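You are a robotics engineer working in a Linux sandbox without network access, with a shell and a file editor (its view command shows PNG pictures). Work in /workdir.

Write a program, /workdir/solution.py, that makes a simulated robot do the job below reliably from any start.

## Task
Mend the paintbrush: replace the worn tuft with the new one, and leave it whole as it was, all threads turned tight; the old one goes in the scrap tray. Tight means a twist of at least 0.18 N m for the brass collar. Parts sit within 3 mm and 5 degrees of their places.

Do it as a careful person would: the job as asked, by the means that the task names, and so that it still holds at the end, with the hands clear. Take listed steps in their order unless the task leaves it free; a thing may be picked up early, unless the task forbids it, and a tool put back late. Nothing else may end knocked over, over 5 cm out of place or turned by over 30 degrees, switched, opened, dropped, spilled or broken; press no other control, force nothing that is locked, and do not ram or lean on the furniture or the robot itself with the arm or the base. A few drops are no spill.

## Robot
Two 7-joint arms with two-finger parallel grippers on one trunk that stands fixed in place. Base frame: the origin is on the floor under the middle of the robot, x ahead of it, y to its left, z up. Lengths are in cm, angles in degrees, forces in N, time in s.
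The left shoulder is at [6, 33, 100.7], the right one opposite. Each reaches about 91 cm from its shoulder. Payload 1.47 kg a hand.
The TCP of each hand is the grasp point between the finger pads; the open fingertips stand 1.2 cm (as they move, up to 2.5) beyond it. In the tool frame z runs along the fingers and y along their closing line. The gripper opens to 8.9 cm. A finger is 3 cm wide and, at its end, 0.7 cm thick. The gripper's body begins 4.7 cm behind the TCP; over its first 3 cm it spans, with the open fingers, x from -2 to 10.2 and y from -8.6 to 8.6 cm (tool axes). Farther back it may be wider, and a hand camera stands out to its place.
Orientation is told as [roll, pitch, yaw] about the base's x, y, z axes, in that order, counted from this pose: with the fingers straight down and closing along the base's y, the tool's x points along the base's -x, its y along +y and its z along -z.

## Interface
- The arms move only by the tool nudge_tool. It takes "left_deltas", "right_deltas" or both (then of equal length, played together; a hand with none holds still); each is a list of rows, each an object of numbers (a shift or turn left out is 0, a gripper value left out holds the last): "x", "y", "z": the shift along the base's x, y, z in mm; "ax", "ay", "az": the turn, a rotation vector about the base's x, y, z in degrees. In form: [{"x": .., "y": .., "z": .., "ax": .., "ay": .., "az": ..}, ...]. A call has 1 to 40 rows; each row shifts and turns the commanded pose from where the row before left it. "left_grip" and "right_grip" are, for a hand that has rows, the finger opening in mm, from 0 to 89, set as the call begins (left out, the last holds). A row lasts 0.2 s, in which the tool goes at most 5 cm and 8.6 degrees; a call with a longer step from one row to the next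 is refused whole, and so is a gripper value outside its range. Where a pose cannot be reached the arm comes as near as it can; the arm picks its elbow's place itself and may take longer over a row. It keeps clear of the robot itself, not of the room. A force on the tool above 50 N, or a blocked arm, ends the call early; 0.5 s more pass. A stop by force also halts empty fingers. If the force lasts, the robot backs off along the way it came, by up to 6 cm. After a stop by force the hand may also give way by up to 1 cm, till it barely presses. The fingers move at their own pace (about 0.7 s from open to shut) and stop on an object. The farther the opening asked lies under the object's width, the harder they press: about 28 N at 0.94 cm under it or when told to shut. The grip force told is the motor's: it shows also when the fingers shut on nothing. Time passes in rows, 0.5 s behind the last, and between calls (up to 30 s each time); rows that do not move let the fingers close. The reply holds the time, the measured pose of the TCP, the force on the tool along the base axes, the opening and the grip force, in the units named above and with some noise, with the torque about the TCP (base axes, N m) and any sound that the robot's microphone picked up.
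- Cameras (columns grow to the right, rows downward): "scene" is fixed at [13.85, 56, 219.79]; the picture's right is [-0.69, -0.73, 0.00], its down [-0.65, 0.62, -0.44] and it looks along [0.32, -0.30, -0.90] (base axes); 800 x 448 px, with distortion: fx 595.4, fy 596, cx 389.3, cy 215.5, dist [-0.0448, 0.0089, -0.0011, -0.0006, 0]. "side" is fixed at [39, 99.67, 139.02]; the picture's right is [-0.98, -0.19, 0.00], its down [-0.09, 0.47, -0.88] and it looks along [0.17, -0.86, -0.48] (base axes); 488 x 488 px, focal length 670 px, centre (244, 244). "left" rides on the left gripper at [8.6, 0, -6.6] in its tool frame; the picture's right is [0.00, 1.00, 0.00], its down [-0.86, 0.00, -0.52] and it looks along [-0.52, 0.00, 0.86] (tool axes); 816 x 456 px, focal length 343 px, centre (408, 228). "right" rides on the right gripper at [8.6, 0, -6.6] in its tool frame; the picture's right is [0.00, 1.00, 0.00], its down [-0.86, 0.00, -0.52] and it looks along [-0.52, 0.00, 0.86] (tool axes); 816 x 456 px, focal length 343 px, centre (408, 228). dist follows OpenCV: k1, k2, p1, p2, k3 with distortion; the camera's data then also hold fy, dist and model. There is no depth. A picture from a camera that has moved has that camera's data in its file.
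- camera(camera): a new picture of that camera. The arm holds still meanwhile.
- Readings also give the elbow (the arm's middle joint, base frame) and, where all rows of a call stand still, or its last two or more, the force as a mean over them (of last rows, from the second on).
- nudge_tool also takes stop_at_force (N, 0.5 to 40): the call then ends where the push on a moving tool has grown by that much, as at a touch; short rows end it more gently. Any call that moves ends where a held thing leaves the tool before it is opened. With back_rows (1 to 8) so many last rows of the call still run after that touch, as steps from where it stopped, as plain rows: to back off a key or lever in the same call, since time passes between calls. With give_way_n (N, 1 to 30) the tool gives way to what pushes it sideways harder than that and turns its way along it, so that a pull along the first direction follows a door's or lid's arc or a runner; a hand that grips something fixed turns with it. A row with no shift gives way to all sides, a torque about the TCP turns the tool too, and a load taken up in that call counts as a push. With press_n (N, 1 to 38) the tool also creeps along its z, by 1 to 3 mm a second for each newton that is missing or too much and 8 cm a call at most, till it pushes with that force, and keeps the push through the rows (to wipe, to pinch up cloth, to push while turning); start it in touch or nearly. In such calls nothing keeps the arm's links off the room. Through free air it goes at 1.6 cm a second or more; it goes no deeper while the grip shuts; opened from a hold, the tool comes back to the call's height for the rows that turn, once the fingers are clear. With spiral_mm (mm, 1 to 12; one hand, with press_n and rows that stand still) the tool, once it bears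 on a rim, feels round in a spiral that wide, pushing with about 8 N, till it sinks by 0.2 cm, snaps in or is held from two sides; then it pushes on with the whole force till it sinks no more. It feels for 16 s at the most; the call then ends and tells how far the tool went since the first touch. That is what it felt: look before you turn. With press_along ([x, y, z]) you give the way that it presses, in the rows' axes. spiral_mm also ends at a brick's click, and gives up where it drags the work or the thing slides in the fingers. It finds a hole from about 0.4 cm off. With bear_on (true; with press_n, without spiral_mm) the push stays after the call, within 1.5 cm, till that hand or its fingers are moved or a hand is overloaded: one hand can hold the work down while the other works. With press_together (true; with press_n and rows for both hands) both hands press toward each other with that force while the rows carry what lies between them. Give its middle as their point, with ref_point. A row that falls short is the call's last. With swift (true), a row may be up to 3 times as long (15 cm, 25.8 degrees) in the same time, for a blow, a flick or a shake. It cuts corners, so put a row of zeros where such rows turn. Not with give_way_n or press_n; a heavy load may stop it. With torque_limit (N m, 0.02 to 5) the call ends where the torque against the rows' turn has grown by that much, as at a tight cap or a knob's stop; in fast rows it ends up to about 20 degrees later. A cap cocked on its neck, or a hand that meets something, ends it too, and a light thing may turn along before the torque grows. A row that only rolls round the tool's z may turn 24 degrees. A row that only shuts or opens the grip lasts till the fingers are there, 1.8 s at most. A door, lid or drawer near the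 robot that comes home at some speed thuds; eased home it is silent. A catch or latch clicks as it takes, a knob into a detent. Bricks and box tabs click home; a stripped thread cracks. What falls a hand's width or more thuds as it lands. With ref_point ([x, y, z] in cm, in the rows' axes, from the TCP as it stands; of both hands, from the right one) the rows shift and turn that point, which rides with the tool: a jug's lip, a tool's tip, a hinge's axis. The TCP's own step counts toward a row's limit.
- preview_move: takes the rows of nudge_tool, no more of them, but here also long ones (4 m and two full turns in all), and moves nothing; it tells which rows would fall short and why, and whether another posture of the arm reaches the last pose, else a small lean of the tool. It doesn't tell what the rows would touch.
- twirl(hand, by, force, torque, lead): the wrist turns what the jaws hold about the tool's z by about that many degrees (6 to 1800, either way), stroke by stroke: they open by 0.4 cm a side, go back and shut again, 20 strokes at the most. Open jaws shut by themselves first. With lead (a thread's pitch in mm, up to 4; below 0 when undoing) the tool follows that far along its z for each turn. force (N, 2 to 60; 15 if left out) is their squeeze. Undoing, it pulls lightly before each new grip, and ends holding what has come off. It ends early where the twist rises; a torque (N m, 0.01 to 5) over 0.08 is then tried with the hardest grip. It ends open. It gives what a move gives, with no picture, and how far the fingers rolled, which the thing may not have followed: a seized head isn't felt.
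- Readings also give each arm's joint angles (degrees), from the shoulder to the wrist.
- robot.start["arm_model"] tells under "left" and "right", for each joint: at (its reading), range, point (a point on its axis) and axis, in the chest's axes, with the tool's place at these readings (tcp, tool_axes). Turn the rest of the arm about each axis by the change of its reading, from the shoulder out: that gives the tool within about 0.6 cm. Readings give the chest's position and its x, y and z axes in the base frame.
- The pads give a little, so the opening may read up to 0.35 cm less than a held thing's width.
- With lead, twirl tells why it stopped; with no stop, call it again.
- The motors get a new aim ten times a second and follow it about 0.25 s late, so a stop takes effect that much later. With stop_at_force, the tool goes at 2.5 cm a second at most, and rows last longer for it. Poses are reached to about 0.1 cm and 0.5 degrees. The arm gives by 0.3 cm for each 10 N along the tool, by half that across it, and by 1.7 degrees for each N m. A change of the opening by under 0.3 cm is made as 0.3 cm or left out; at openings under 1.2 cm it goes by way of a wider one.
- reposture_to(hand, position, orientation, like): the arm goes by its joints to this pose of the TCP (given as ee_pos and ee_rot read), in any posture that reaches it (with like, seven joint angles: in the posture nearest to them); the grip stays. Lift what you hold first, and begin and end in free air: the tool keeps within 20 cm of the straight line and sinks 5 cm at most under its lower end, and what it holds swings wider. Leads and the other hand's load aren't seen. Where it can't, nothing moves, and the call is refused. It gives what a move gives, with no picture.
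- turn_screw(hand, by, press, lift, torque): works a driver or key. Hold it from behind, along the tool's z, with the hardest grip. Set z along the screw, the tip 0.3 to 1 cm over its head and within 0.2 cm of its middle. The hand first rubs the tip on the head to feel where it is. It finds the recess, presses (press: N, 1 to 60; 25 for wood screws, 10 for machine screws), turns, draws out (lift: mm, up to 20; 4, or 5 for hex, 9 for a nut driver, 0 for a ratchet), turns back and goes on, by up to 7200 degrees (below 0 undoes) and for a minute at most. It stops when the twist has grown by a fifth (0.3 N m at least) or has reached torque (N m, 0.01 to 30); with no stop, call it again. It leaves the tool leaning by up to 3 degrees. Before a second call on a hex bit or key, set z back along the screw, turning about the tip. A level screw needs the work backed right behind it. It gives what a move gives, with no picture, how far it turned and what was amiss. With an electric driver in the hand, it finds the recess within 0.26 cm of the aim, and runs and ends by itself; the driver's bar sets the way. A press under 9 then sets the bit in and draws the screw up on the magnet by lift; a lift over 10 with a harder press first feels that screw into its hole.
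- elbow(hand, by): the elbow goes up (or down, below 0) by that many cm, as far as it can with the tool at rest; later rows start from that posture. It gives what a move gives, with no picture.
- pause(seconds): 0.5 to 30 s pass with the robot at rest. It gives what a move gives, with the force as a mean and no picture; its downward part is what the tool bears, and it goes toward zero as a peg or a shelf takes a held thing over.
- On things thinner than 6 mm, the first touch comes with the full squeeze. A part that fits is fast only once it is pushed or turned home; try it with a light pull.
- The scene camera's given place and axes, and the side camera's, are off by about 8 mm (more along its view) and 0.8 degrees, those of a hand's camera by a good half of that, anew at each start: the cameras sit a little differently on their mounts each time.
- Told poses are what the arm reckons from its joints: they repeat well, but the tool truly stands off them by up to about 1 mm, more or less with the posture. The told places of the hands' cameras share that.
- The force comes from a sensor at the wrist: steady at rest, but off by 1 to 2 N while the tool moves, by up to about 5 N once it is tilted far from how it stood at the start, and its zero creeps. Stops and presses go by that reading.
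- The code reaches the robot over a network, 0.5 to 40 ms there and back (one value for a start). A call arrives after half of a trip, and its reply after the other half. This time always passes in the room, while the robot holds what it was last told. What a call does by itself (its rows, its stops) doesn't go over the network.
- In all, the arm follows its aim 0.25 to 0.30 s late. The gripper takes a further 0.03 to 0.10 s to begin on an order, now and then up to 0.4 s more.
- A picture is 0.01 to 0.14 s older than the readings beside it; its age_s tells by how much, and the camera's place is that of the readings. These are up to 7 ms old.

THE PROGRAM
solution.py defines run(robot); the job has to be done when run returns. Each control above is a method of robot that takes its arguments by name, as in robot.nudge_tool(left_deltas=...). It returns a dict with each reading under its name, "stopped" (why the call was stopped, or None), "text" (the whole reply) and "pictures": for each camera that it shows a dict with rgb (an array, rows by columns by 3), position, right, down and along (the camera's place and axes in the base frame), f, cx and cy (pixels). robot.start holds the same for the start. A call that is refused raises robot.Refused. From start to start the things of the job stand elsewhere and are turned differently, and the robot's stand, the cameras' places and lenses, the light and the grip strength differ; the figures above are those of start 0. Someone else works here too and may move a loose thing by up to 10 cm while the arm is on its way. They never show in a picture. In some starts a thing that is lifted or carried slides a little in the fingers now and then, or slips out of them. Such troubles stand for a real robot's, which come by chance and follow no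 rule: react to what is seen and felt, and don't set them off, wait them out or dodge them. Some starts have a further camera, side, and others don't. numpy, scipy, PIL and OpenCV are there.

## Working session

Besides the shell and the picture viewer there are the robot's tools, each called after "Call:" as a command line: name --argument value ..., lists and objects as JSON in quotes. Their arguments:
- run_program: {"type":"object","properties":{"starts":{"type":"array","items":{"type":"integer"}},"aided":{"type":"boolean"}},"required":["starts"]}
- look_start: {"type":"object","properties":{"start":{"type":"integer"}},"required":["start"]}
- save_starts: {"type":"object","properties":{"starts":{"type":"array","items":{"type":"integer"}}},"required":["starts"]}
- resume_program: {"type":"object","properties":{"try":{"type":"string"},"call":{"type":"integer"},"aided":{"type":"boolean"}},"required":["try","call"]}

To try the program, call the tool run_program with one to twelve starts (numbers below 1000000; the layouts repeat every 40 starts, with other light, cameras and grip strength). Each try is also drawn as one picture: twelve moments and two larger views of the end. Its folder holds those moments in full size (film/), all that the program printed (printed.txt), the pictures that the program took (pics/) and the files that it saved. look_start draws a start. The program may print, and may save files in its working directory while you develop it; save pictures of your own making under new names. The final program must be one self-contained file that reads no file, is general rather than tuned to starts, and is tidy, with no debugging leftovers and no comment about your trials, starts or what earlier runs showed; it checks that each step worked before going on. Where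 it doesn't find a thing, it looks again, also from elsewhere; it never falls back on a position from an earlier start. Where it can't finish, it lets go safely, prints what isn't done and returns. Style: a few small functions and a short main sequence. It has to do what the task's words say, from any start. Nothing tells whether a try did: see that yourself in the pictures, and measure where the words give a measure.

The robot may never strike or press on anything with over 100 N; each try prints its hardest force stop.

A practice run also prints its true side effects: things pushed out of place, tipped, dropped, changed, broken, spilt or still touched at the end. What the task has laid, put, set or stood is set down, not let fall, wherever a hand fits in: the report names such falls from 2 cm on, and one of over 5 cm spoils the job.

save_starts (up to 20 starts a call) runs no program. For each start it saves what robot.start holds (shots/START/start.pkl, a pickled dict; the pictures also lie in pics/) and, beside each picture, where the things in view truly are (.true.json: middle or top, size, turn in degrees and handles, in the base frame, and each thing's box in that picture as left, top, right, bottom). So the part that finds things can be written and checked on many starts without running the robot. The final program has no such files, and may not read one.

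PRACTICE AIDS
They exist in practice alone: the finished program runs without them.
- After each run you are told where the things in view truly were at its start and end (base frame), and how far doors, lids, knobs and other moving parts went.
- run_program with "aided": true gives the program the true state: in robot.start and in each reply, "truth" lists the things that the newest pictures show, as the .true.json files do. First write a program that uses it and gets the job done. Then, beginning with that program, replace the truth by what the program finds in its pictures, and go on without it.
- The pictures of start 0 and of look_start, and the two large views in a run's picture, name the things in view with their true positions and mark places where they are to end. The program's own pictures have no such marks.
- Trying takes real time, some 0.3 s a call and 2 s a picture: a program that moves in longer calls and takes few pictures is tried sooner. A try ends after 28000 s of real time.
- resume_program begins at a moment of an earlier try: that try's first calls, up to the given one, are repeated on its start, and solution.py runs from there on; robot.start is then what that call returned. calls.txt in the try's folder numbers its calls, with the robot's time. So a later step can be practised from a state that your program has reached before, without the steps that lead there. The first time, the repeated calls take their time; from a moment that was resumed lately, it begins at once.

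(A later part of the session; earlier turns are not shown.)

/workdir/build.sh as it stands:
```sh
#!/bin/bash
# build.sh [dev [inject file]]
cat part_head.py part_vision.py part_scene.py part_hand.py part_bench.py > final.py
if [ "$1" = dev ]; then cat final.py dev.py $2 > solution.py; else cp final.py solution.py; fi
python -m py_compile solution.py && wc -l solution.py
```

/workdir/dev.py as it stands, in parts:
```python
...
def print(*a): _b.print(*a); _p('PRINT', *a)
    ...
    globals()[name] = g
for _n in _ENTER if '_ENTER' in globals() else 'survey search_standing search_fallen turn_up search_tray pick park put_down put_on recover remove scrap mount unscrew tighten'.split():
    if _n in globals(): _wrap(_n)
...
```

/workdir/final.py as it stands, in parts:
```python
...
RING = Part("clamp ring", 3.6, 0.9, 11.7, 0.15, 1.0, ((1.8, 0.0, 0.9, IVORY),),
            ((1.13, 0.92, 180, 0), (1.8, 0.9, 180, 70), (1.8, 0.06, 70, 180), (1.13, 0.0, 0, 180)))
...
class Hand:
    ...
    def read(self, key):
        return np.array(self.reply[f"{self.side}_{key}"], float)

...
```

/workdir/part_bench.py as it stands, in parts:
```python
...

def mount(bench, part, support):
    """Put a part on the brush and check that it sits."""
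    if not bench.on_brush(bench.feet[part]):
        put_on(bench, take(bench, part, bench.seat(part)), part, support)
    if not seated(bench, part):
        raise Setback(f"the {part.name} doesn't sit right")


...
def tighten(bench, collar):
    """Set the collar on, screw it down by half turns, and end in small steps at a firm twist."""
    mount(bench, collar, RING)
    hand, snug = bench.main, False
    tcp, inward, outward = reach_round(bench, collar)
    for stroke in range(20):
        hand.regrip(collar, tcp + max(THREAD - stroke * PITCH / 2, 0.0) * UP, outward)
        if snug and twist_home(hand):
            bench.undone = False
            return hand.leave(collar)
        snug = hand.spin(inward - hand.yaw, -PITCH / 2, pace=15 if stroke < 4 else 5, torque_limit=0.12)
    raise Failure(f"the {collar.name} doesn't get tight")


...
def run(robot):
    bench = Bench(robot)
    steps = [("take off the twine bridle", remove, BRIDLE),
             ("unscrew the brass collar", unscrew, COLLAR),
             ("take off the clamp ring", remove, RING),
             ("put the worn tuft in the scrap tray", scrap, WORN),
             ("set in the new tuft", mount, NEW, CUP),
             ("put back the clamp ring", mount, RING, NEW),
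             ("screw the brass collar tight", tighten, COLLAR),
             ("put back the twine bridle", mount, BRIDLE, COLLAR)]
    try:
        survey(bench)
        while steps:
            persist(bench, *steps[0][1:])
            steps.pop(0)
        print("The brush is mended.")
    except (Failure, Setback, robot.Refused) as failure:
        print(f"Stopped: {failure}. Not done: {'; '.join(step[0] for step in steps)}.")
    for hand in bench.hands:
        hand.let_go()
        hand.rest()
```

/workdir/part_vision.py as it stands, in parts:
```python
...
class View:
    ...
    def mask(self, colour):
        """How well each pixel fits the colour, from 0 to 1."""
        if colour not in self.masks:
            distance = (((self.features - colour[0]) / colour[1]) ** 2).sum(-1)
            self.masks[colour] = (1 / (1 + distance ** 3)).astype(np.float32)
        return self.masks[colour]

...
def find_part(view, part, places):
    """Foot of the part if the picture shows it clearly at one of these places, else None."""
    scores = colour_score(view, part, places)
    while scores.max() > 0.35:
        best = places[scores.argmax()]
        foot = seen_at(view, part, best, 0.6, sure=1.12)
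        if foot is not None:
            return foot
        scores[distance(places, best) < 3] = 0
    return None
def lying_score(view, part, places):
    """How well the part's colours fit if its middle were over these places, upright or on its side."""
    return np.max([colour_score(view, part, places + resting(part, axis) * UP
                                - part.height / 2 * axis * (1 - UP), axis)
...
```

```bash
cd /workdir && for f in runs/0{2[6-9],3[0-9]}_*/debug.txt; do grep "share blue" $f | awk '{printf "%s ", $NF}'; echo $f; done 2>/dev/null | awk 'NF>2' | sort -k2,2n | head -12; echo; for f in runs/0{2[6-9],3[0-9]}_*/debug.txt; do grep "share blue" $f | awk '{printf "%s ", $NF}'; echo $f; done 2>/dev/null | awk 'NF>2' | sort -k1,1n | head -8; ls runs/034_start334/pics | grep left.png | tr '\n' ' '
```

```text
0.69 0.52 runs/034_start334/debug.txt
0.68 0.66 runs/034_start342/debug.txt
0.71 0.67 runs/029_start1009/debug.txt
0.73 0.67 runs/029_start1011/debug.txt
0.73 0.68 runs/034_start341/debug.txt
0.72 0.69 runs/032_start312/debug.txt
0.77 0.69 runs/034_start333/debug.txt
0.75 0.70 runs/034_start340/debug.txt
0.76 0.70 runs/034_start336/debug.txt
0.76 0.70 runs/034_start339/debug.txt
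0.72 0.71 runs/033_start316/debug.txt
0.75 0.71 runs/027_start205/debug.txt

0.68 0.66 runs/034_start342/debug.txt
0.69 0.52 runs/034_start334/debug.txt
0.71 0.67 runs/029_start1009/debug.txt
0.72 0.69 runs/032_start312/debug.txt
0.72 0.71 runs/033_start316/debug.txt
0.73 0.67 runs/029_start1011/debug.txt
0.73 0.68 runs/034_start341/debug.txt
0.73 0.72 runs/026_start110/debug.txt
000_left.png 003_left.png 008_left.png 011_left.png 013_left.png 016_left.png 019_left.png 029_left.png 040_left.png 042_left.png 047_left.png 049_left.png 108_left.png 114_left.png 122_left.png 125_left.png 135_left.png 142_left.png 144_left.png 155_left.png 161_left.png 163_left.png 170_left.png 178_left.png 187_left.png 189_left.png 195_left.png 206_left.png 214_left.png 217_left.png 221_left.png 231_left.png 236_left.png 245_left.png 247_left.png 254_left.png 256_left.png 327_left.png 332_left.png 343_left.png 351_left.png 
```

```bash
cd /workdir && python - <<'E'
import cv2, numpy as np
a=cv2.imread('runs/034_start334/pics/163_left.png'); b=cv2.imread('runs/034_start334/pics/170_left.png')
cv2.imwrite('v/a.png', np.vstack([a,b]))
E
```

```text
(no output)
```

View /workdir/v/a.png

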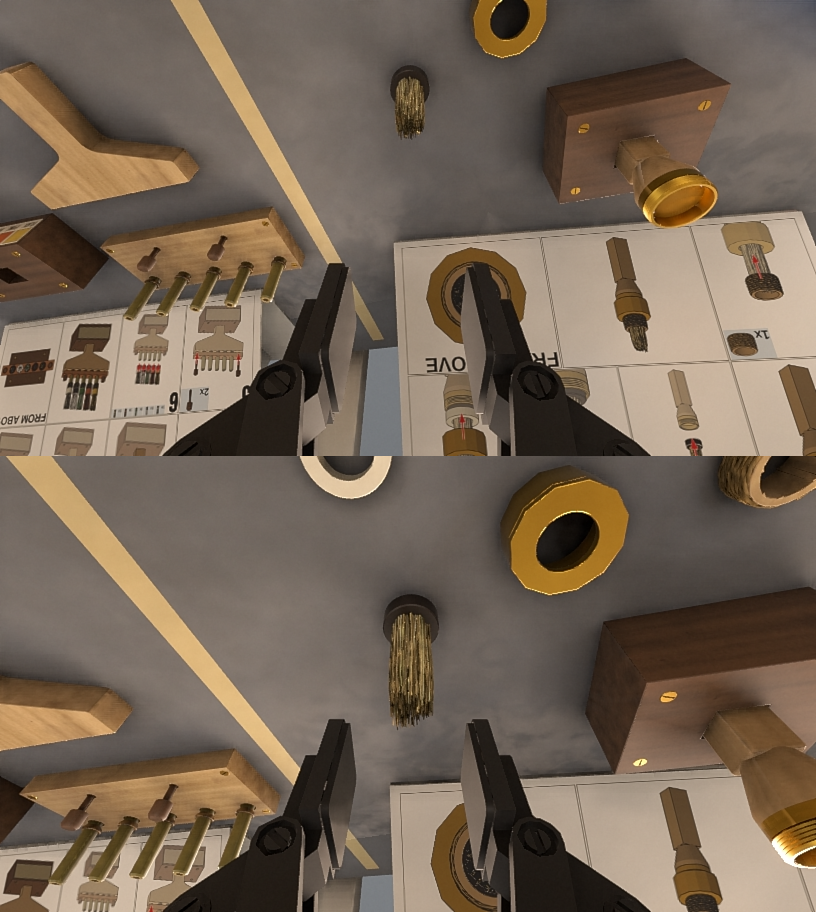

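```bash
cd /workdir && python - <<'E'
import cv2, numpy as np
a=cv2.imread('runs/034_start334/pics/155_left.png'); b=cv2.imread('runs/034_start334/pics/161_left.png')
cv2.imwrite('v/a.png', np.vstack([a,b]))
E
```

```text
(no output)
```

View /workdir/v/a.png

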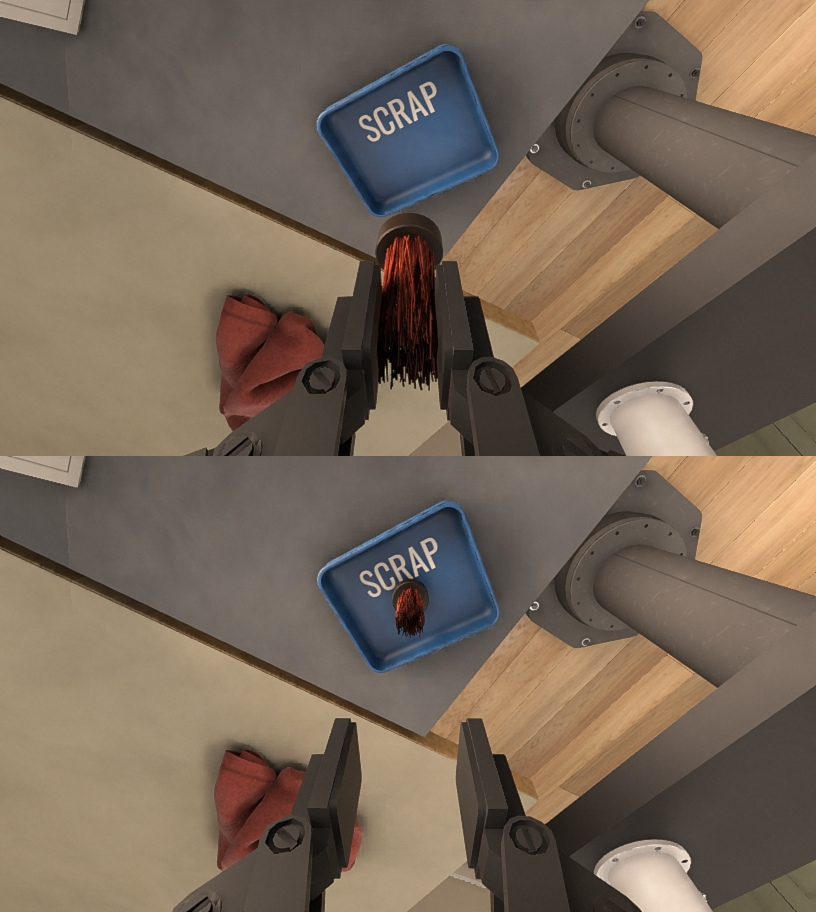

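```bash
cd /workdir && mkdir -p old034 && cp part_*.py final.py dev.py old034/ && python - <<'E'
import re
def rd(f): return open(f).read()
def wr(f,s): open(f,'w').write(s)
def sub(f,a,b,n=1):
    s=rd(f); assert s.count(a)>=1,(f,a)
    if n: assert s.count(a)==n,(f,a,s.count(a))
    wr(f,s.replace(a,b))
sub('part_vision.py',"    return None\ndef lying_score","    return None\n\n\ndef lying_score")
sub('part_vision.py',"""            distance = (((self.features - colour[0]) / colour[1]) ** 2).sum(-1)
            self.masks[colour] = (1 / (1 + distance ** 3)).astype(np.float32)""",
"""            misfit = (((self.features - colour[0]) / colour[1]) ** 2).sum(-1)
            self.masks[colour] = (1 / (1 + misfit ** 3)).astype(np.float32)""")
for f in 'part_hand.py','part_bench.py':
    s=rd(f); s=re.sub(r'\.resting\b','.aside',s); wr(f,s)
s=rd('part_bench.py')
s=s.replace('def mount(bench','def install(bench').replace('    mount(bench, collar, RING)','    install(bench, collar, RING)').replace('", mount, ','", install, ')
wr('part_bench.py',s)
s=rd('dev.py'); s=s.replace('scrap mount unscrew','scrap install unscrew'); wr('dev.py',s)
E
./build.sh; python -m pyflakes final.py 2>&1 | head; python -m pycodestyle --max-line-length=110 final.py 2>&1 | head; awk 'length>110' final.py; grep -n "^$" -c final.py; python - <<'E'
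import ast,re
src=open('/workdir/final.py').read()
t=ast.parse(src)
names=[]
for n in ast.walk(t):
    if isinstance(n,(ast.FunctionDef,ast.ClassDef)): names.append(n.name)
for n in t.body:
    if isinstance(n,ast.Assign): names+= [x.id for x in n.targets if isinstance(x,ast.Name)]
    if isinstance(n,(ast.Import,ast.ImportFrom)): names+=[a.asname or a.name for a in n.names]
for n in names:
    if len(re.findall(r'\b'+n+r'\b',src))<2: print('unused',n)
print(sorted(((n.end_lineno-n.lineno+1,n.name) for n in ast.walk(t) if isinstance(n,ast.FunctionDef)),reverse=True)[:8])
L=src.split('\n')
for i,l in enumerate(L):
    if re.match(r'(def|class) ',l) and not (L[i-1]=='' and (L[i-2]=='' or L[i-2].startswith('# ---'))): print('blank',i,l)
    if l.startswith('# ---') and not (L[i-1]=='' and L[i-2]==''): print('blank',i,l)
    if l=='' and L[i-1]=='' and L[i-2]=='': print('3 blanks',i)
E
```

```text
989 solution.py
python3.13: No module named pyflakes
python3.13: No module named pycodestyle
172
unused run
[(23, 'calibrate'), (21, 'run'), (19, 'fit_pose'), (18, 'unscrew'), (18, 'recover'), (17, 'put_on'), (15, 'search_fallen'), (15, 'colour_score')]
blank 102 # ---------------------------------------------------------------- seeing
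3 blanks 245
3 blanks 246
```

```bash
cd /workdir && python - <<'E'
def rd(f): return open(f).read()
for f in 'part_head.py part_vision.py part_scene.py part_hand.py part_bench.py'.split():
    s=rd(f).strip('\n')+'\n'
    if f!='part_head.py': s='\n\n'+s
    open(f,'w').write(s)
E
./build.sh; sed -n 95,108p final.py; sed -n 238,252p final.py; python - <<'E'
import re
L=open('/workdir/final.py').read().split('\n')
for i,l in enumerate(L):
    if re.match(r'(def|class) ',l) and not (L[i-1]=='' and (L[i-2]=='' or L[i-2].startswith('# ---'))): print('blank',i,l)
    if l.startswith('# ---') and not (L[i-1]=='' and L[i-2]==''): print('blank',i,l)
    if l=='' and L[i-1]=='' and L[i-2]=='': print('3 blanks',i)
E
cmp final.py solution.py && md5sum solution.py; grep -n "open(\|truth\|import " solution.py
```

```text
988 solution.py
def grid(*ranges):
    return np.stack(np.meshgrid(*ranges, indexing="ij"), -1).reshape(-1, len(ranges)).astype(float)


# Sideways offsets at which a part is tried when it lands on a rim.
FEELING = np.concatenate([radius * level(np.arange(count) * 360 / count + 100 * radius)
                          for radius, count in ((0.0, 1), (0.1, 5), (0.2, 10), (0.32, 15))])


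# ---------------------------------------------------------------- seeing

class View:
    """One picture of a hand's camera, in colours relative to the table's grey."""

                                  polish=False, updating="deferred", vectorized=True)
    if -best.fun < (1.05 if part in (WORN, NEW) else 1.22):
        return None, None
    foot, axis = pose(best.x)
    if part in REVERSIBLE and axis[2] < 0:
        foot, axis = foot + part.height * axis, -axis
    return foot, np.sign(axis[2]) * UP if abs(axis[2]) > 0.9 else axis


def find_block(views):
    """Middle of the brown block that has the collar standing over it, or None."""
    spots = grid(np.arange(42, 78, 0.5), np.arange(-28, 28, 0.5), [TABLE])
    top = grid(np.linspace(-3.3, 3.3, 5), np.linspace(-4.3, 4.3, 6), [BLOCK[2]])
    scores = np.max([view.share(BROWN, spots[:, None] + top)
                     * colour_score(view, COLLAR, spots + COLLAR.seat * UP) for view in views], axis=0)
43b865d91f8e12b72d2c190961180aca  solution.py
6:from collections import namedtuple
7:from itertools import chain, product
8:from operator import itemgetter
10:import cv2
11:import numpy as np
12:from scipy.optimize import differential_evolution, least_squares
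13:from scipy.spatial.transform import Rotation
```

Call:
run_program --starts '[2000,2001,2002,2003,2004,2005,2006,2007,2008,2009]' --aided false

```text
start 2000: the program ran to its end; ended at 469 s after 326 calls; force stops 0; side effects: none; picture: runs/035_start2000/film.png
truly, at the start (base frame, cm): new tuft middle [66.9, 18.0, 77.7], turned -177.0 degrees; twine bridle middle [65.0, 6.0, 87.9], turned -90.0 degrees; brass collar middle [65.0, 6.0, 85.8], turned -90.0 degrees; worn tuft middle [65.0, 6.0, 88.2], turned -90.0 degrees; scrap tray top [56.0, 24.0, 74.4], turned -59.0 degrees; paintbrush handle middle [65.0, 6.0, 79.9], turned -90.0 degrees; scrap tray middle [56.0, 24.0, 75.3], turned -59.0 degrees; locking peg middle [69.1, -31.9, 76.5], turned -90.0 degrees; brush stock middle [56.1, -38.0, 75.1], turned -90.0 degrees; short cane middle [73.7, -27.8, 77.8], turned -90.0 degrees; madder red t-shirt middle [53.2, 55.4, 76.6], its own corners (two of the hem, then the upper outer ends) [[55.0, 54.6, 74.1], [51.6, 60.5, 74.1], [49.4, 64.1, 74.5], [59.8, 48.1, 74.1]], the middle of its top edge [53.2, 66.9, 74.1], 24% lying open
truly, at the end (base frame, cm): new tuft middle [65.0, 6.0, 88.2], turned 171.0 degrees; twine bridle middle [65.1, 6.1, 87.9], turned -90.0 degrees; brass collar middle [65.0, 6.0, 85.8], turned 65.0 degrees; worn tuft middle [55.7, 24.6, 78.1], turned -73.0 degrees; scrap tray top [56.0, 24.0, 74.4], turned -59.0 degrees; madder red t-shirt middle [53.2, 55.4, 76.6], its own corners (two of the hem, then the upper outer ends) [[55.0, 54.6, 74.1], [51.6, 60.5, 74.1], [49.4, 64.1, 74.5], [59.8, 48.1, 74.1]], the middle of its top edge [53.2, 66.9, 74.1], 24% lying open; brush stock middle [56.1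, -38.0, 75.1], turned -90.0 degrees; locking peg middle [69.1, -40.1, 76.5], turned -90.0 degrees; short cane middle [73.7, -44.2, 77.8], turned -90.0 degrees; short cane middle [73.7, -40.1, 77.8], turned -90.0 degrees; locking peg middle [69.1, -31.9, 76.5], turned -90.0 degrees; brush yoke middle [57.0, -73.0, 74.5], turned -87.0 degrees; short cane middle [73.7, -36.0, 77.8], turned -90.0 degrees; scrap tray middle [56.0, 24.0, 75.3], turned -59.0 degrees; short cane middle [73.7, -31.9, 77.8], turned -90.0 degrees; short cane middle [73.7, -27.8, 77.8], turned -90.0 degrees
The brush is mended.

start 2001: the program ran to its end; ended at 497 s after 332 calls; force stops 0; side effects: none; picture: runs/035_start2001/film.png
truly, at the start (base frame, cm): new tuft middle [66.2, -15.5, 77.7], turned -69.0 degrees; twine bridle middle [60.0, 6.0, 87.9], turned -90.0 degrees; brass collar middle [60.0, 6.0, 85.8], turned -90.0 degrees; worn tuft middle [60.0, 6.0, 88.2], turned -90.0 degrees; scrap tray top [62.7, 25.0, 74.4], turned -86.0 degrees; paintbrush handle middle [60.0, 6.0, 79.9], turned -90.0 degrees; scrap tray middle [62.7, 25.0, 75.3], turned -86.0 degrees
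truly, at the end (base frame, cm): new tuft middle [60.0, 6.0, 88.2], turned -53.0 degrees; twine bridle middle [59.9, 6.0, 87.9], turned -90.0 degrees; brass collar middle [60.0, 6.0, 85.8], turned 64.0 degrees; worn tuft middle [62.8, 25.6, 78.1], turned -70.0 degrees; scrap tray top [62.7, 25.0, 74.4], turned -86.0 degrees; madder red t-shirt middle [48.2, 55.4, 76.6], its own corners (two of the hem, then the upper outer ends) [[50.0, 54.6, 74.1], [46.6, 60.5, 74.1], [44.4, 64.1, 74.5], [54.8, 48.1, 74.1]], the middle of its top edge [48.2, 66.9, 74.1], 24% lying open; brush stock middle [51.1, -38.0, 75.1], turned -90.0 degrees; locking peg middle [64.1, -40.1, 76.5], turned -90.0 degrees; short cane middle [68.7, -44.2, 77.8], turned -90.0 degrees; short cane middle [68.7, -40.1, 77.8], turned -90.0 degrees; locking peg middle [64.1, -31.9, 76.5], turned -90.0 degrees; short cane middle [68.7, -36.0, 77.8], turned -90.0 degrees; short cane middle [68.7, -31.9, 77.8], turned -90.0 degrees; brush yoke middle [52.0, -73.0, 74.5], turned -87.0 degrees; short cane middle [68.7, -27.8, 77.8], turned -90.0 degrees; scrap tray middle [62.7, 25.0, 75.3], turned -86.0 degrees
The brush is mended.

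start 2002: the program ran to its end; ended at 913 s after 548 calls; force stops 0; side effects: none; picture: runs/035_start2002/film.png
truly, at the start (base frame, cm): new tuft middle [53.4, -15.3, 77.7], turned -172.0 degrees; twine bridle middle [60.0, 1.0, 87.9], turned -90.0 degrees; brass collar middle [60.0, 1.0, 85.8], turned -90.0 degrees; worn tuft middle [60.0, 1.0, 88.2], turned -90.0 degrees; scrap tray top [51.7, 13.1, 74.4], turned -110.0 degrees; scrap tray middle [51.7, 13.1, 75.3], turned -110.0 degrees; paintbrush handle middle [60.0, 1.0, 79.9], turned -90.0 degrees; locking peg middle [64.1, -36.9, 76.5], turned -90.0 degrees; short cane middle [68.7, -32.8, 77.8], turned -90.0 degrees; brush stock middle [51.1, -43.0, 75.1], turned -90.0 degrees; madder red t-shirt middle [48.2, 50.4, 76.6], its own corners (two of the hem, then the upper outer ends) [[50.0, 49.7, 74.1], [46.6, 55.5, 74.1], [44.4, 59.1, 74.5], [54.8, 43.1, 74.1]], the middle of its top edge [48.1, 61.9, 74.1], 24% lying open; short cane middle [68.7, -36.9, 77.8], turned -90.0 degrees
truly, at the end (base frame, cm): new tuft middle [60.0, 1.1, 88.2], turned -158.0 degrees; twine bridle middle [60.1, 1.0, 87.9], turned -90.0 degrees; brass collar middle [60.0, 1.0, 85.8], turned -120.0 degrees; worn tuft middle [51.4, 13.7, 78.1], turned -99.0 degrees; scrap tray top [51.7, 13.1, 74.4], turned -110.0 degrees; madder red t-shirt middle [48.2, 50.4, 76.6], its own corners (two of the hem, then the upper outer ends) [[50.0, 49.7, 74.1], [46.6, 55.5, 74.1], [44.4, 59.1, 74.5], [54.8, 43.1, 74.1]], the middle of its top edge [48.1, 61.9, 74.1], 24% lying open; brush stock middle [51.1, -43.0, 75.1], turned -90.0 degrees; locking peg middle [64.1, -45.1, 76.5], turned -90.0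 degrees; short cane middle [68.7, -49.2, 77.8], turned -90.0 degrees; short cane middle [68.7, -45.1, 77.8], turned -90.0 degrees; locking peg middle [64.1, -36.9, 76.5], turned -90.0 degrees; short cane middle [68.7, -41.0, 77.8], turned -90.0 degrees; short cane middle [68.7, -36.9, 77.8], turned -90.0 degrees; short cane middle [68.7, -32.8, 77.8], turned -90.0 degrees; brush yoke middle [52.0, -78.0, 74.5], turned -87.0 degrees; rake brush leaflet middle [84.4, -60.0, 87.3], turned -90.0 degrees
Trying again: the brass collar slipped out.
Trying again: the brass collar doesn't come off.
Trying again: the left hand was stopped in row 8 (left hand): the held thing left the tool; the commanded pose is now the measured one.
Trying again: the brass collar slipped out.
Trying again: the brass collar slipped out.
The brush is mended.

start 2003: the program ran to its end; ended at 475 s after 318 calls; force stops 0; side effects: none; picture: runs/035_start2003/film.png
truly, at the start (base frame, cm): new tuft middle [57.0, 11.2, 77.7], turned 137.0 degrees; twine bridle middle [65.0, 1.0, 87.9], turned -90.0 degrees; brass collar middle [65.0, 1.0, 85.8], turned -90.0 degrees; worn tuft middle [65.0, 1.0, 88.2], turned -90.0 degrees; scrap tray top [67.1, 19.8, 74.4], turned -92.0 degrees; scrap tray middle [67.1, 19.8, 75.3], turned -92.0 degrees; paintbrush handle middle [65.0, 1.0, 79.9], turned -90.0 degrees; madder red t-shirt middle [53.2, 50.4, 76.6], its own corners (two of the hem, then the upper outer ends) [[55.0, 49.6, 74.1], [51.6, 55.5, 74.1], [49.4, 59.1, 74.5], [59.8, 43.1, 74.1]], the middle of its top edge [53.2, 61.9, 74.1], 24% lying open
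truly, at the end (base frame, cm): new tuft middle [65.0, 1.0, 88.2], turned 133.0 degrees; twine bridle middle [64.9, 1.0, 87.9], turned -90.0 degrees; brass collar middle [65.0, 1.0, 85.8], turned 62.0 degrees; worn tuft middle [67.4, 20.5, 78.1], turned -75.0 degrees; scrap tray top [67.1, 19.8, 74.4], turned -92.0 degrees; madder red t-shirt middle [53.2, 50.4, 76.6], its own corners (two of the hem, then the upper outer ends) [[55.0, 49.6, 74.1], [51.6, 55.5, 74.1], [49.4, 59.1, 74.5], [59.8, 43.1, 74.1]], the middle of its top edge [53.2, 61.9, 74.1], 24% lying open; brush stock middle [56.1, -43.0, 75.1], turned -90.0 degrees; locking peg middle [69.1, -45.1, 76.5], turned -90.0 degrees; locking peg middle [69.1, -36.9, 76.5], turned -90.0 degrees; short cane middle [73.7, -49.2, 77.8], turned -90.0 degrees; short cane middle [73.7, -45.1, 77.8], turned -90.0 degrees; short cane middle [73.7, -41.0, 77.8], turned -90.0 degrees; short cane middle [73.7, -36.9, 77.8], turned -90.0 degrees; short cane middle [73.7, -32.8, 77.8], turned -90.0 degrees; brush yoke middle [57.0, -78.0, 74.5], turned -87.0 degrees; scrap tray middle [67.1, 19.8, 75.3], turned -92.0 degrees
The brush is mended.

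start 2004: the program ran to its end; ended at 513 s after 336 calls; force stops 0; side effects: none; picture: runs/035_start2004/film.png
truly, at the start (base frame, cm): new tuft middle [63.9, -10.8, 77.7], turned 116.0 degrees; twine bridle middle [60.0, 1.0, 87.9], turned -90.0 degrees; brass collar middle [60.0, 1.0, 85.8], turned -90.0 degrees; worn tuft middle [60.0, 1.0, 88.2], turned -90.0 degrees; scrap tray top [64.5, 17.0, 74.4], turned -115.0 degrees; paintbrush handle middle [60.0, 1.0, 79.9], turned -90.0 degrees; scrap tray middle [64.5, 17.0, 75.3], turned -115.0 degrees; madder red t-shirt middle [48.2, 50.4, 76.6], its own corners (two of the hem, then the upper outer ends) [[50.0, 49.7, 74.1], [46.6, 55.5, 74.1], [44.4, 59.1, 74.5], [54.8, 43.1, 74.1]], the middle of its top edge [48.1, 61.9, 74.1], 24% lying open
truly, at the end (base frame, cm): new tuft middle [60.0, 1.0, 88.2], turned 125.0 degrees; twine bridle middle [60.0, 1.0, 87.9], turned -90.0 degrees; brass collar middle [60.0, 1.0, 85.8], turned 58.0 degrees; worn tuft middle [64.6, 17.7, 78.1], turned 36.0 degrees; scrap tray top [64.5, 17.0, 74.4], turned -115.0 degrees; madder red t-shirt middle [48.2, 50.4, 76.6], its own corners (two of the hem, then the upper outer ends) [[50.0, 49.7, 74.1], [46.6, 55.5, 74.1], [44.4, 59.1, 74.5], [54.8, 43.1, 74.1]], the middle of its top edge [48.1, 61.9, 74.1], 24% lying open; brush stock middle [51.1, -43.0, 75.1], turned -90.0 degrees; locking peg middle [64.1, -45.1, 76.5], turned -90.0 degrees; short cane middle [68.7, -49.2, 77.8], turned -90.0 degrees; short cane middle [68.7, -45.1, 77.8], turned -90.0 degrees; locking peg middle [64.1, -36.9, 76.5], turned -90.0 degrees; short cane middle [68.7, -41.0, 77.8], turned -90.0 degrees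; short cane middle [68.7, -36.9, 77.8], turned -90.0 degrees; short cane middle [68.7, -32.8, 77.8], turned -90.0 degrees; brush yoke middle [52.0, -78.0, 74.5], turned -87.0 degrees; rake brush leaflet middle [84.4, -60.0, 87.3], turned -90.0 degrees
The brush is mended.

start 2005: the program ran to its end; ended at 495 s after 329 calls; force stops 0; side effects: none; picture: runs/035_start2005/film.png
truly, at the start (base frame, cm): new tuft middle [62.1, -14.1, 77.7], turned -10.0 degrees; twine bridle middle [60.0, 1.0, 87.9], turned -90.0 degrees; brass collar middle [60.0, 1.0, 85.8], turned -90.0 degrees; worn tuft middle [60.0, 1.0, 88.2], turned -90.0 degrees; scrap tray top [49.1, 15.4, 74.4], turned -74.0 degrees; paintbrush handle middle [60.0, 1.0, 79.9], turned -90.0 degrees; locking peg middle [64.1, -36.9, 76.5], turned -90.0 degrees; short cane middle [68.7, -32.8, 77.8], turned -90.0 degrees; scrap tray middle [49.1, 15.4, 75.3], turned -74.0 degrees; brush stock middle [51.1, -43.0, 75.1], turned -90.0 degrees; short cane middle [68.7, -36.9, 77.8], turned -90.0 degrees; paintbrush leaflet middle [81.9, -4.4, 87.3], turned -95.0 degrees
truly, at the end (base frame, cm): new tuft middle [60.0, 1.0, 88.2], turned 0.0 degrees; twine bridle middle [59.9, 1.1, 87.9], turned -90.0 degrees; brass collar middle [60.0, 1.0, 85.8], turned 59.0 degrees; worn tuft middle [48.3, 15.8, 78.1], turned -82.0 degrees; scrap tray top [49.1, 15.4, 74.4], turned -74.0 degrees; madder red t-shirt middle [48.2, 50.4, 76.6], its own corners (two of the hem, then the upper outer ends) [[50.0, 49.6, 74.1], [46.6, 55.5, 74.1], [44.4, 59.1, 74.5], [54.8, 43.1, 74.1]], the middle of its top edge [48.2, 61.9, 74.1], 24% lying open; brush stock middle [51.1, -43.0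, 75.1], turned -90.0 degrees; locking peg middle [64.1, -45.1, 76.5], turned -90.0 degrees; short cane middle [68.7, -49.2, 77.8], turned -90.0 degrees; short cane middle [68.7, -45.1, 77.8], turned -90.0 degrees; locking peg middle [64.1, -36.9, 76.5], turned -90.0 degrees; short cane middle [68.7, -41.0, 77.8], turned -90.0 degrees; short cane middle [68.7, -36.9, 77.8], turned -90.0 degrees; short cane middle [68.7, -32.8, 77.8], turned -90.0 degrees; brush yoke middle [52.0, -78.0, 74.5], turned -87.0 degrees; rake brush leaflet middle [84.4, -60.0, 87.3], turned -90.0 degrees
The brush is mended.

start 2006: the program ran to its end; ended at 463 s after 311 calls; force stops 0; side effects: none; picture: runs/035_start2006/film.png
truly, at the start (base frame, cm): new tuft middle [72.1, -24.6, 77.7], turned -165.0 degrees; twine bridle middle [65.0, -4.0, 87.9], turned -90.0 degrees; brass collar middle [65.0, -4.0, 85.8], turned -90.0 degrees; worn tuft middle [65.0, -4.0, 88.2], turned -90.0 degrees; scrap tray top [59.8, 12.1, 74.4], turned -93.0 degrees
truly, at the end (base frame, cm): new tuft middle [65.0, -4.0, 88.2], turned -147.0 degrees; twine bridle middle [64.9, -4.0, 87.9], turned -90.0 degrees; brass collar middle [65.0, -4.0, 85.8], turned -92.0 degrees; worn tuft middle [59.3, 12.4, 78.1], turned -76.0 degrees; scrap tray top [59.8, 12.1, 74.4], turned -93.0 degrees; madder red t-shirt middle [53.2, 45.4, 76.6], its own corners (two of the hem, then the upper outer ends) [[55.0, 44.7, 74.1], [51.6, 50.5, 74.1], [49.4, 54.1, 74.5], [59.8, 38.1, 74.1]], the middle of its top edge [53.2, 56.9, 74.1], 24% lying open; brush stock middle [56.1, -48.0, 75.1], turned -90.0 degrees; locking peg middle [69.1, -50.1, 76.5], turned -90.0 degrees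; locking peg middle [69.1, -41.9, 76.5], turned -90.0 degrees; short cane middle [73.7, -50.1, 77.8], turned -90.0 degrees; short cane middle [73.7, -46.0, 77.8], turned -90.0 degrees; short cane middle [73.7, -54.2, 77.8], turned -90.0 degrees; short cane middle [73.7, -41.9, 77.8], turned -90.0 degrees; short cane middle [73.7, -37.8, 77.8], turned -90.0 degrees; brush yoke middle [57.0, -83.0, 74.5], turned -87.0 degrees
The brush is mended.

start 2007: the program ran to its end; ended at 506 s after 323 calls; force stops 0; side effects: none; picture: runs/035_start2007/film.png
truly, at the start (base frame, cm): new tuft middle [60.5, 10.1, 77.7], turned -170.0 degrees; twine bridle middle [60.0, 1.0, 87.9], turned -90.0 degrees; brass collar middle [60.0, 1.0, 85.8], turned -90.0 degrees; worn tuft middle [60.0, 1.0, 88.2], turned -90.0 degrees; scrap tray top [57.8, -13.2, 74.4], turned -160.0 degrees; paintbrush handle middle [60.0, 1.0, 79.9], turned -90.0 degrees; scrap tray middle [57.8, -13.2, 75.3], turned -160.0 degrees
truly, at the end (base frame, cm): new tuft middle [60.0, 1.0, 88.2], turned -68.0 degrees; twine bridle middle [60.0, 0.9, 87.9], turned -91.0 degrees; brass collar middle [60.0, 1.0, 85.8], turned 58.0 degrees; worn tuft middle [57.6, -13.9, 78.1], turned -142.0 degrees; scrap tray top [57.8, -13.2, 74.4], turned -160.0 degrees; madder red t-shirt middle [48.2, 50.4, 76.6], its own corners (two of the hem, then the upper outer ends) [[50.0, 49.6, 74.1], [46.6, 55.5, 74.1], [44.4, 59.1, 74.5], [54.8, 43.1, 74.1]], the middle of its top edge [48.2, 61.9, 74.1], 24% lying open; brush stock middle [51.1, -43.0, 75.1], turned -90.0 degrees; locking peg middle [64.1, -45.1, 76.5], turned -90.0 degrees; short cane middle [68.7, -49.2, 77.8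], turned -90.0 degrees; short cane middle [68.7, -45.1, 77.8], turned -90.0 degrees; locking peg middle [64.1, -36.9, 76.5], turned -90.0 degrees; short cane middle [68.7, -41.0, 77.8], turned -90.0 degrees; short cane middle [68.7, -36.9, 77.8], turned -90.0 degrees; short cane middle [68.7, -32.8, 77.8], turned -90.0 degrees; brush yoke middle [52.0, -78.0, 74.5], turned -87.0 degrees; rake brush leaflet middle [84.4, -60.0, 87.3], turned -90.0 degrees
The brush is mended.

start 2008: the program ran to its end; ended at 528 s after 346 calls; force stops 0; side effects: none; picture: runs/035_start2008/film.png
truly, at the start (base frame, cm): new tuft middle [59.4, -12.2, 77.7], turned 155.0 degrees; twine bridle middle [65.0, -4.0, 87.9], turned -90.0 degrees; brass collar middle [65.0, -4.0, 85.8], turned -90.0 degrees; worn tuft middle [65.0, -4.0, 88.2], turned -90.0 degrees; scrap tray top [68.5, 11.5, 74.4], turned -114.0 degrees; madder red t-shirt middle [53.2, 45.4, 76.6], its own corners (two of the hem, then the upper outer ends) [[55.0, 44.7, 74.1], [51.6, 50.5, 74.1], [49.4, 54.1, 74.5], [59.8, 38.1, 74.1]], the middle of its top edge [53.2, 56.9, 74.1], 24% lying open; paintbrush handle middle [65.0, -4.0, 79.9], turned -90.0 degrees; scrap tray middle [68.5, 11.5, 75.3], turned -114.0 degrees
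truly, at the end (base frame, cm): new tuft middle [65.0, -4.0, 88.2], turned 67.0 degrees; twine bridle middle [64.9, -4.0, 87.9], turned -89.0 degrees; brass collar middle [65.0, -4.0, 85.8], turned -97.0 degrees; worn tuft middle [68.6, 12.0, 78.1], turned -77.0 degrees; scrap tray top [68.5, 11.5, 74.4], turned -114.0 degrees; madder red t-shirt middle [53.2, 45.4, 76.6], its own corners (two of the hem, then the upper outer ends) [[55.0, 44.7, 74.1], [51.6, 50.5, 74.1], [49.4, 54.1, 74.5], [59.8, 38.1, 74.1]], the middle of its top edge [53.2, 56.9, 74.1], 24% lying open; brush stock middle [56.1, -48.0, 75.1], turned -90.0 degrees; locking peg middle [69.1, -50.1, 76.5], turned -90.0 degrees; locking peg middle [69.1, -41.9, 76.5], turned -90.0 degrees; short cane middle [73.7, -50.1, 77.8], turned -90.0 degrees; short cane middle [73.7, -46.0, 77.8], turned -90.0 degrees; short cane middle [73.7, -54.2, 77.8], turned -90.0 degrees; short cane middle [73.7, -41.9, 77.8], turned -90.0 degrees; short cane middle [73.7, -37.8, 77.8], turned -90.0 degrees; brush yoke middle [57.0, -83.0, 74.5], turned -87.0 degrees
The brush is mended.

start 2009: the program ran to its end; ended at 527 s after 353 calls; force stops 0; side effects: none; picture: runs/035_start2009/film.png
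truly, at the start (base frame, cm): new tuft middle [67.5, 13.0, 77.7], turned 5.0 degrees; twine bridle middle [60.0, 11.0, 87.9], turned -90.0 degrees; brass collar middle [60.0, 11.0, 85.8], turned -90.0 degrees; worn tuft middle [60.0, 11.0, 88.2], turned -90.0 degrees; scrap tray top [55.7, 23.7, 74.4], turned -63.0 degrees; scrap tray middle [55.7, 23.7, 75.3], turned -63.0 degrees; paintbrush handle middle [60.0, 11.0, 79.9], turned -90.0 degrees
truly, at the end (base frame, cm): new tuft middle [60.0, 11.0, 88.2], turned -160.0 degrees; twine bridle middle [60.0, 11.0, 87.9], turned -36.0 degrees; brass collar middle [60.0, 11.0, 85.8], turned 67.0 degrees; worn tuft middle [55.4, 24.4, 78.1], turned -76.0 degrees; scrap tray top [55.7, 23.7, 74.4], turned -63.0 degrees; madder red t-shirt middle [48.2, 60.4, 76.6], its own corners (two of the hem, then the upper outer ends) [[50.0, 59.7, 74.1], [46.6, 65.5, 74.1], [44.4, 69.1, 74.5], [54.8, 53.1, 74.1]], the middle of its top edge [48.1, 71.9, 74.1], 24% lying open; brush stock middle [51.1, -33.0, 75.1], turned -90.0 degrees; locking peg middle [64.1, -35.1, 76.5], turned -90.0 degrees; short cane middle [68.7, -39.2, 77.8], turned -90.0 degrees; brush yoke middle [52.0, -68.0, 74.5], turned -87.0 degrees; short cane middle [68.7, -35.1, 77.8], turned -90.0 degrees; short cane middle [68.7, -31.0, 77.8], turned -90.0 degrees; locking peg middle [64.1, -26.9, 76.5], turned -90.0 degrees; scrap tray middle [55.7, 23.7, 75.3], turned -63.0 degrees; short cane middle [68.7, -26.9, 77.8], turned -90.0 degrees; rake brush leaflet middle [84.4, -50.0, 87.3], turned -90.0 degrees
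Trying again: the twine bridle slipped out.
The brush is mended.
```

View /workdir/runs/035_start2002/film.png

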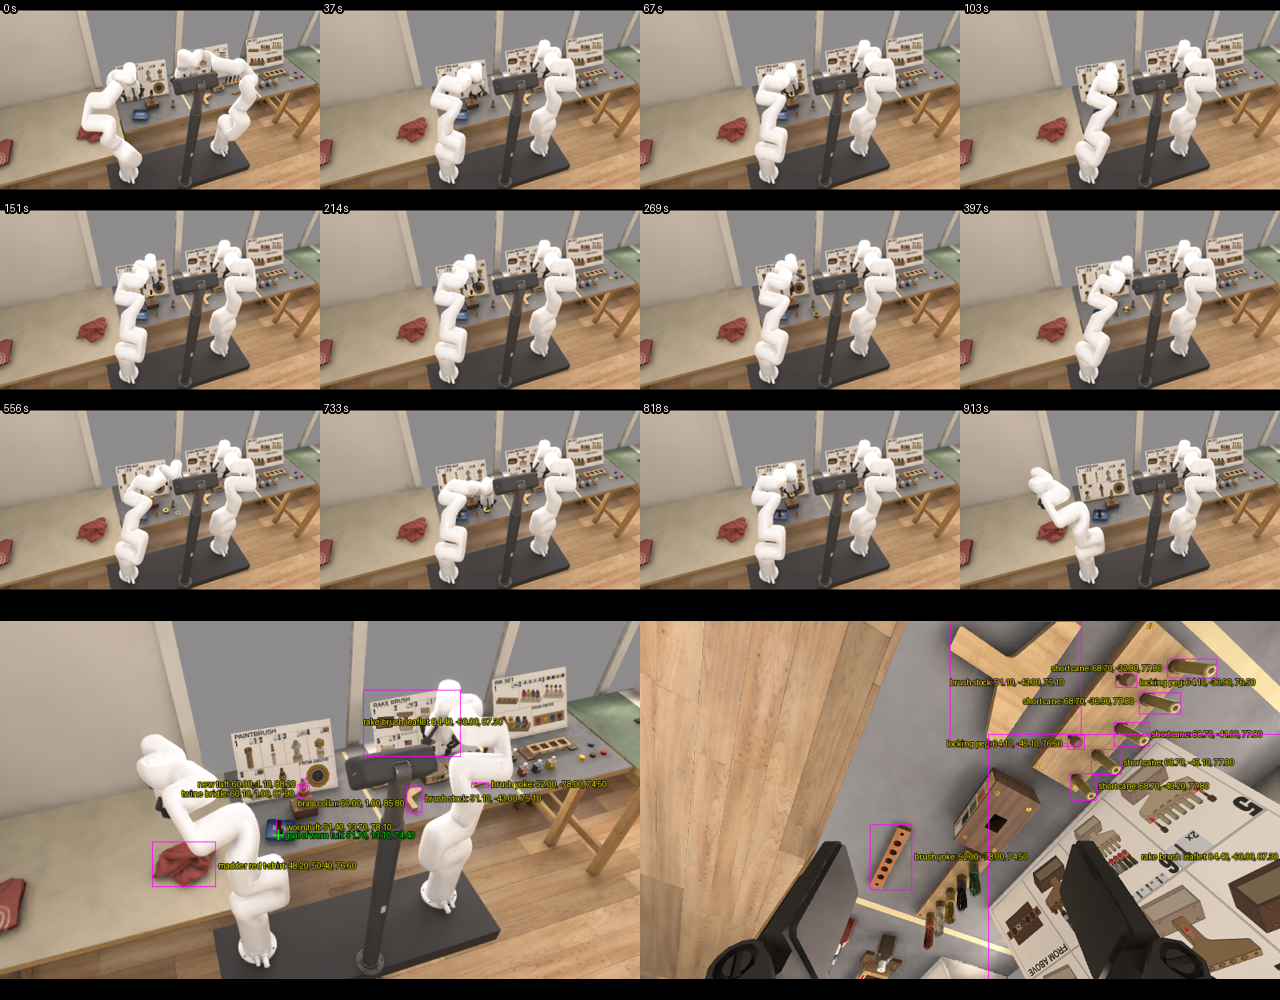

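```bash
cd /workdir && head -5 runs/035_start2002/calls.txt | cut -c1-250; grep -n -i "left the tool\|stopped" runs/035_start2002/calls.txt | cut -c1-220 | head -40
```

```text
1 1.5 s reposture_to
2 3.3 s reposture_to
3 3.4 s camera
4 3.5 s camera
5 5.8 s nudge_tool
```

```bash
cd /workdir && python - <<'E'
import cv2, numpy as np, glob, os
d='runs/035_start2002/'
T={l.split()[0]:l.split()[1] for l in open(d+'calls.txt')}
fs=sorted(f for f in glob.glob(d+'pics/*_left.png'))
print([(os.path.basename(f)[:3],T.get(str(int(os.path.basename(f)[:3])))) for f in fs])
sel=[f for f in fs if 100<int(os.path.basename(f)[:3])<235]
ims=[]
for f in sel[:30]:
    im=cv2.imread(f)[:, 148:668]; im=cv2.resize(im,(260,228),interpolation=cv2.INTER_AREA)
    n=os.path.basename(f)[:3]
    cv2.putText(im,n+' '+T[str(int(n))],(4,16),0,0.5,(0,255,255),1); ims.append(im)
while len(ims)%6: ims.append(np.zeros_like(ims[0]))
cv2.imwrite('v/a.png',np.vstack([np.hstack(ims[i:i+6]) for i in range(0,len(ims),6)]))
E
```

```text
[('000', None), ('003', '3.4'), ('008', '11.1'), ('011', '14.0'), ('013', '16.8'), ('016', '25.9'), ('019', '30.8'), ('029', '48.2'), ('040', '61.2'), ('042', '63.7'), ('049', '73.9'), ('051', '77.3'), ('114', '171.2'), ('119', '175.6'), ('121', '179.9'), ('128', '189.8'), ('130', '193.2'), ('161', '234.0'), ('168', '246.9'), ('170', '250.5'), ('177', '262.0'), ('179', '266.4'), ('205', '326.2'), ('210', '337.9'), ('213', '347.7'), ('215', '351.9'), ('217', '357.1'), ('219', '358.6'), ('222', '368.9'), ('224', '373.1'), ('226', '378.5'), ('228', '381.9'), ('231', '393.9'), ('233', '397.1'), ('235', '400.4'), ('237', '403.4'), ('239', '413.6'), ('265', '474.9'), ('267', '478.1'), ('269', '481.4'), ('272', '484.4'), ('274', '492.9'), ('276', '494.5'), ('302', '536.8'), ('304',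 '537.7'), ('307', '546.9'), ('309', '550.8'), ('311', '554.6'), ('313', '555.6'), ('315', '561.3'), ('327', '574.7'), ('335', '584.0'), ('338', '588.4'), ('346', '601.1'), ('353', '614.1'), ('355', '617.1'), ('360', '621.5'), ('371', '640.1'), ('379', '658.4'), ('382', '664.7'), ('387', '673.4'), ('396', '686.9'), ('402', '695.9'), ('405', '702.0'), ('410', '715.2'), ('419', '734.2'), ('421', '735.7'), ('424', '741.8'), ('426', '744.4'), ('428', '745.2'), ('430', '746.8'), ('432', '751.9'), ('439', '758.0'), ('451', '773.6'), ('453', '777.1'), ('455', '778.8'), ('457', '783.0'), ('459', '786.3'), ('461', '788.0'), ('463', '792.5'), ('467', '797.6'), ('477', '819.4'), ('485', '838.2'), ('487', '839.8'), ('493', '845.3'), ('495', '847.2'), ('576', None), ('581', None), ('591', None), ('600', None)]
```

View /workdir/v/a.png

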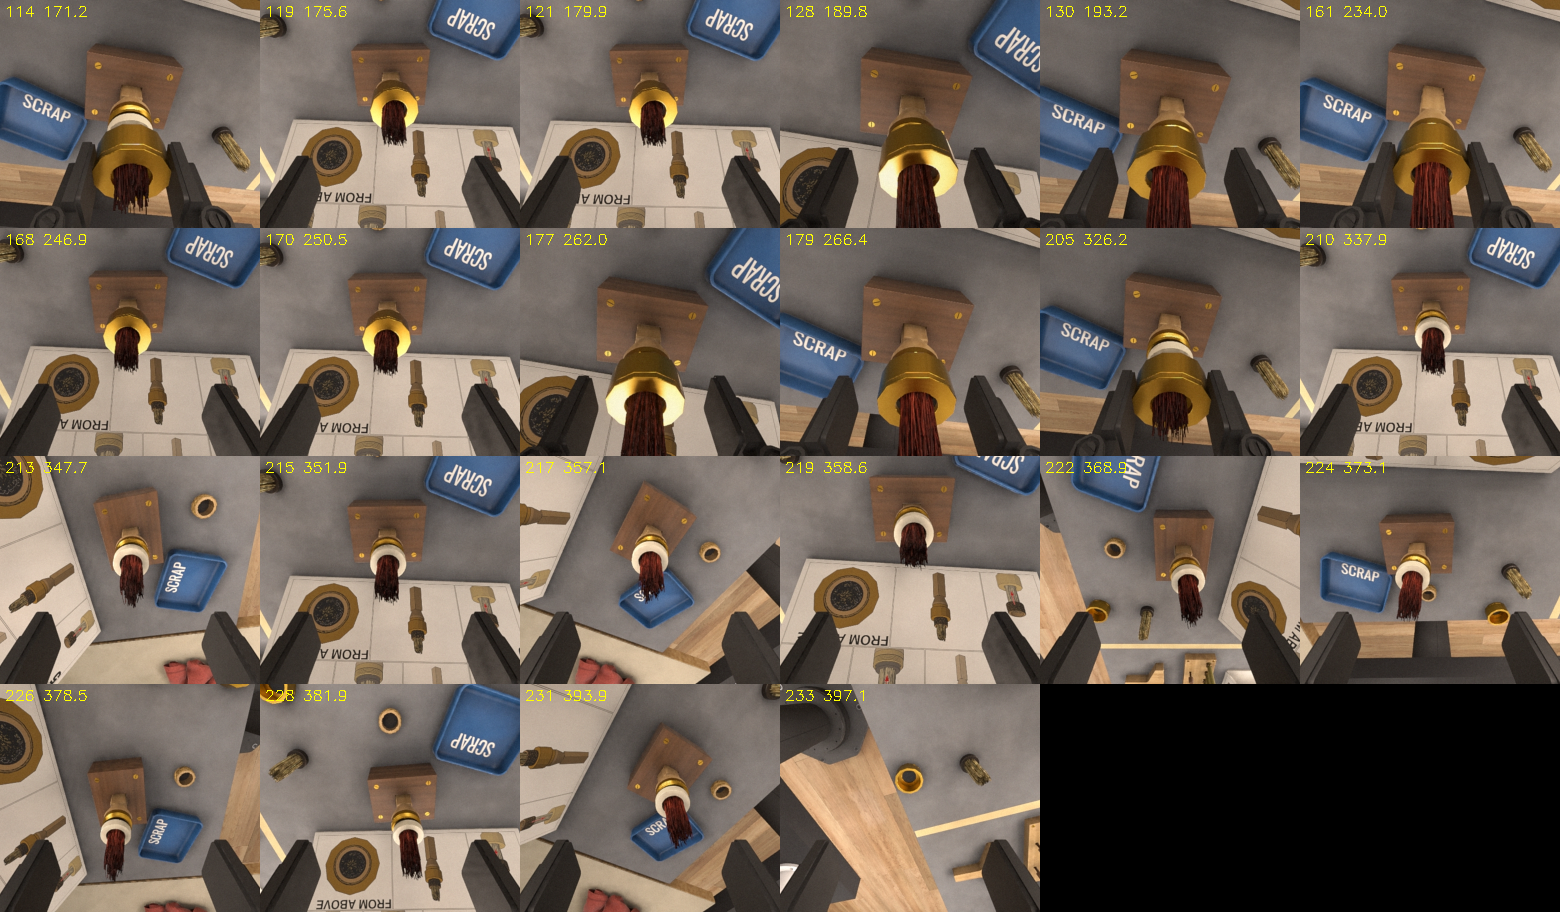

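```bash
cd /workdir && python - <<'E'
import cv2, numpy as np, glob, os
d='runs/035_start2002/'
T={l.split()[0]:l.split()[1] for l in open(d+'calls.txt')}
fs=sorted(f for f in glob.glob(d+'pics/*_left.png'))
keep='114 161 205 239 265 276 302 315 327 335 419 421 424 439 451 467 477 485 487 495 576 581 591 600'.split()
sel=[f for f in fs if os.path.basename(f)[:3] in keep]
ims=[]
for f in sel[:30]:
    im=cv2.imread(f)[:, 148:668]; im=cv2.resize(im,(260,228),interpolation=cv2.INTER_AREA)
    n=os.path.basename(f)[:3]
    cv2.putText(im,n,(4,16),0,0.5,(0,255,255),1); ims.append(im)
while len(ims)%6: ims.append(np.zeros_like(ims[0]))
cv2.imwrite('v/a.png',np.vstack([np.hstack(ims[i:i+6]) for i in range(0,len(ims),6)]))
cams=[l.split()[:2] for l in open(d+'calls.txt') if 'camera' in l]
allp=sorted(os.path.basename(f)[:3] for f in glob.glob(d+'pics/*.png') if not os.path.basename(f).startswith('000'))
print(len(cams),len(allp)); print(' '.join(f'{p}:{c[0]}@{c[1]}' for p,c in zip(allp,cams)))
E
```

```text
90 90
003:3@3.4 004:4@3.5 008:7@8.6 011:9@11.1 013:11@14.0 016:13@16.8 019:15@25.0 029:24@35.7 040:32@52.4 042:34@54.2 049:40@61.2 051:42@63.7 114:93@142.4 119:97@151.5 121:99@152.3 128:105@159.8 130:107@162.5 161:135@200.1 168:141@212.2 170:143@213.1 177:149@220.4 179:151@223.1 205:174@256.4 210:179@266.4 213:181@269.3 215:183@272.2 217:185@277.9 219:187@283.4 222:189@293.1 224:191@296.4 226:193@299.6 228:195@302.8 231:197@310.9 233:199@316.6 235:201@319.9 237:203@323.1 239:205@326.2 265:228@381.9 267:230@387.5 269:232@393.9 272:234@397.1 274:236@400.4 276:238@403.4 302:262@462.2 304:264@468.2 307:266@474.9 309:268@478.1 311:270@481.4 313:272@484.4 315:274@492.9 327:285@507.0 335:293@523.8 338:295@527.1 346:303@536.9 353:310@550.9 355:312@554.7 360:316@561.3 371:327@574.7 379:335@584.0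 382:337@587.5 387:342@597.4 396:351@608.9 402:357@617.9 405:359@620.7 410:364@630.0 419:373@642.4 421:375@648.4 424:377@655.1 426:379@658.4 428:381@661.7 430:383@664.7 432:385@671.7 439:392@682.8 451:403@695.9 453:405@702.0 455:407@708.8 457:409@712.0 459:411@715.3 461:413@718.3 463:415@725.5 467:418@733.3 477:428@745.2 485:436@755.6 487:438@756.5 493:444@764.0 495:446@766.5 576:524@879.5 581:529@889.2 591:539@900.5 600:547@910.0
```

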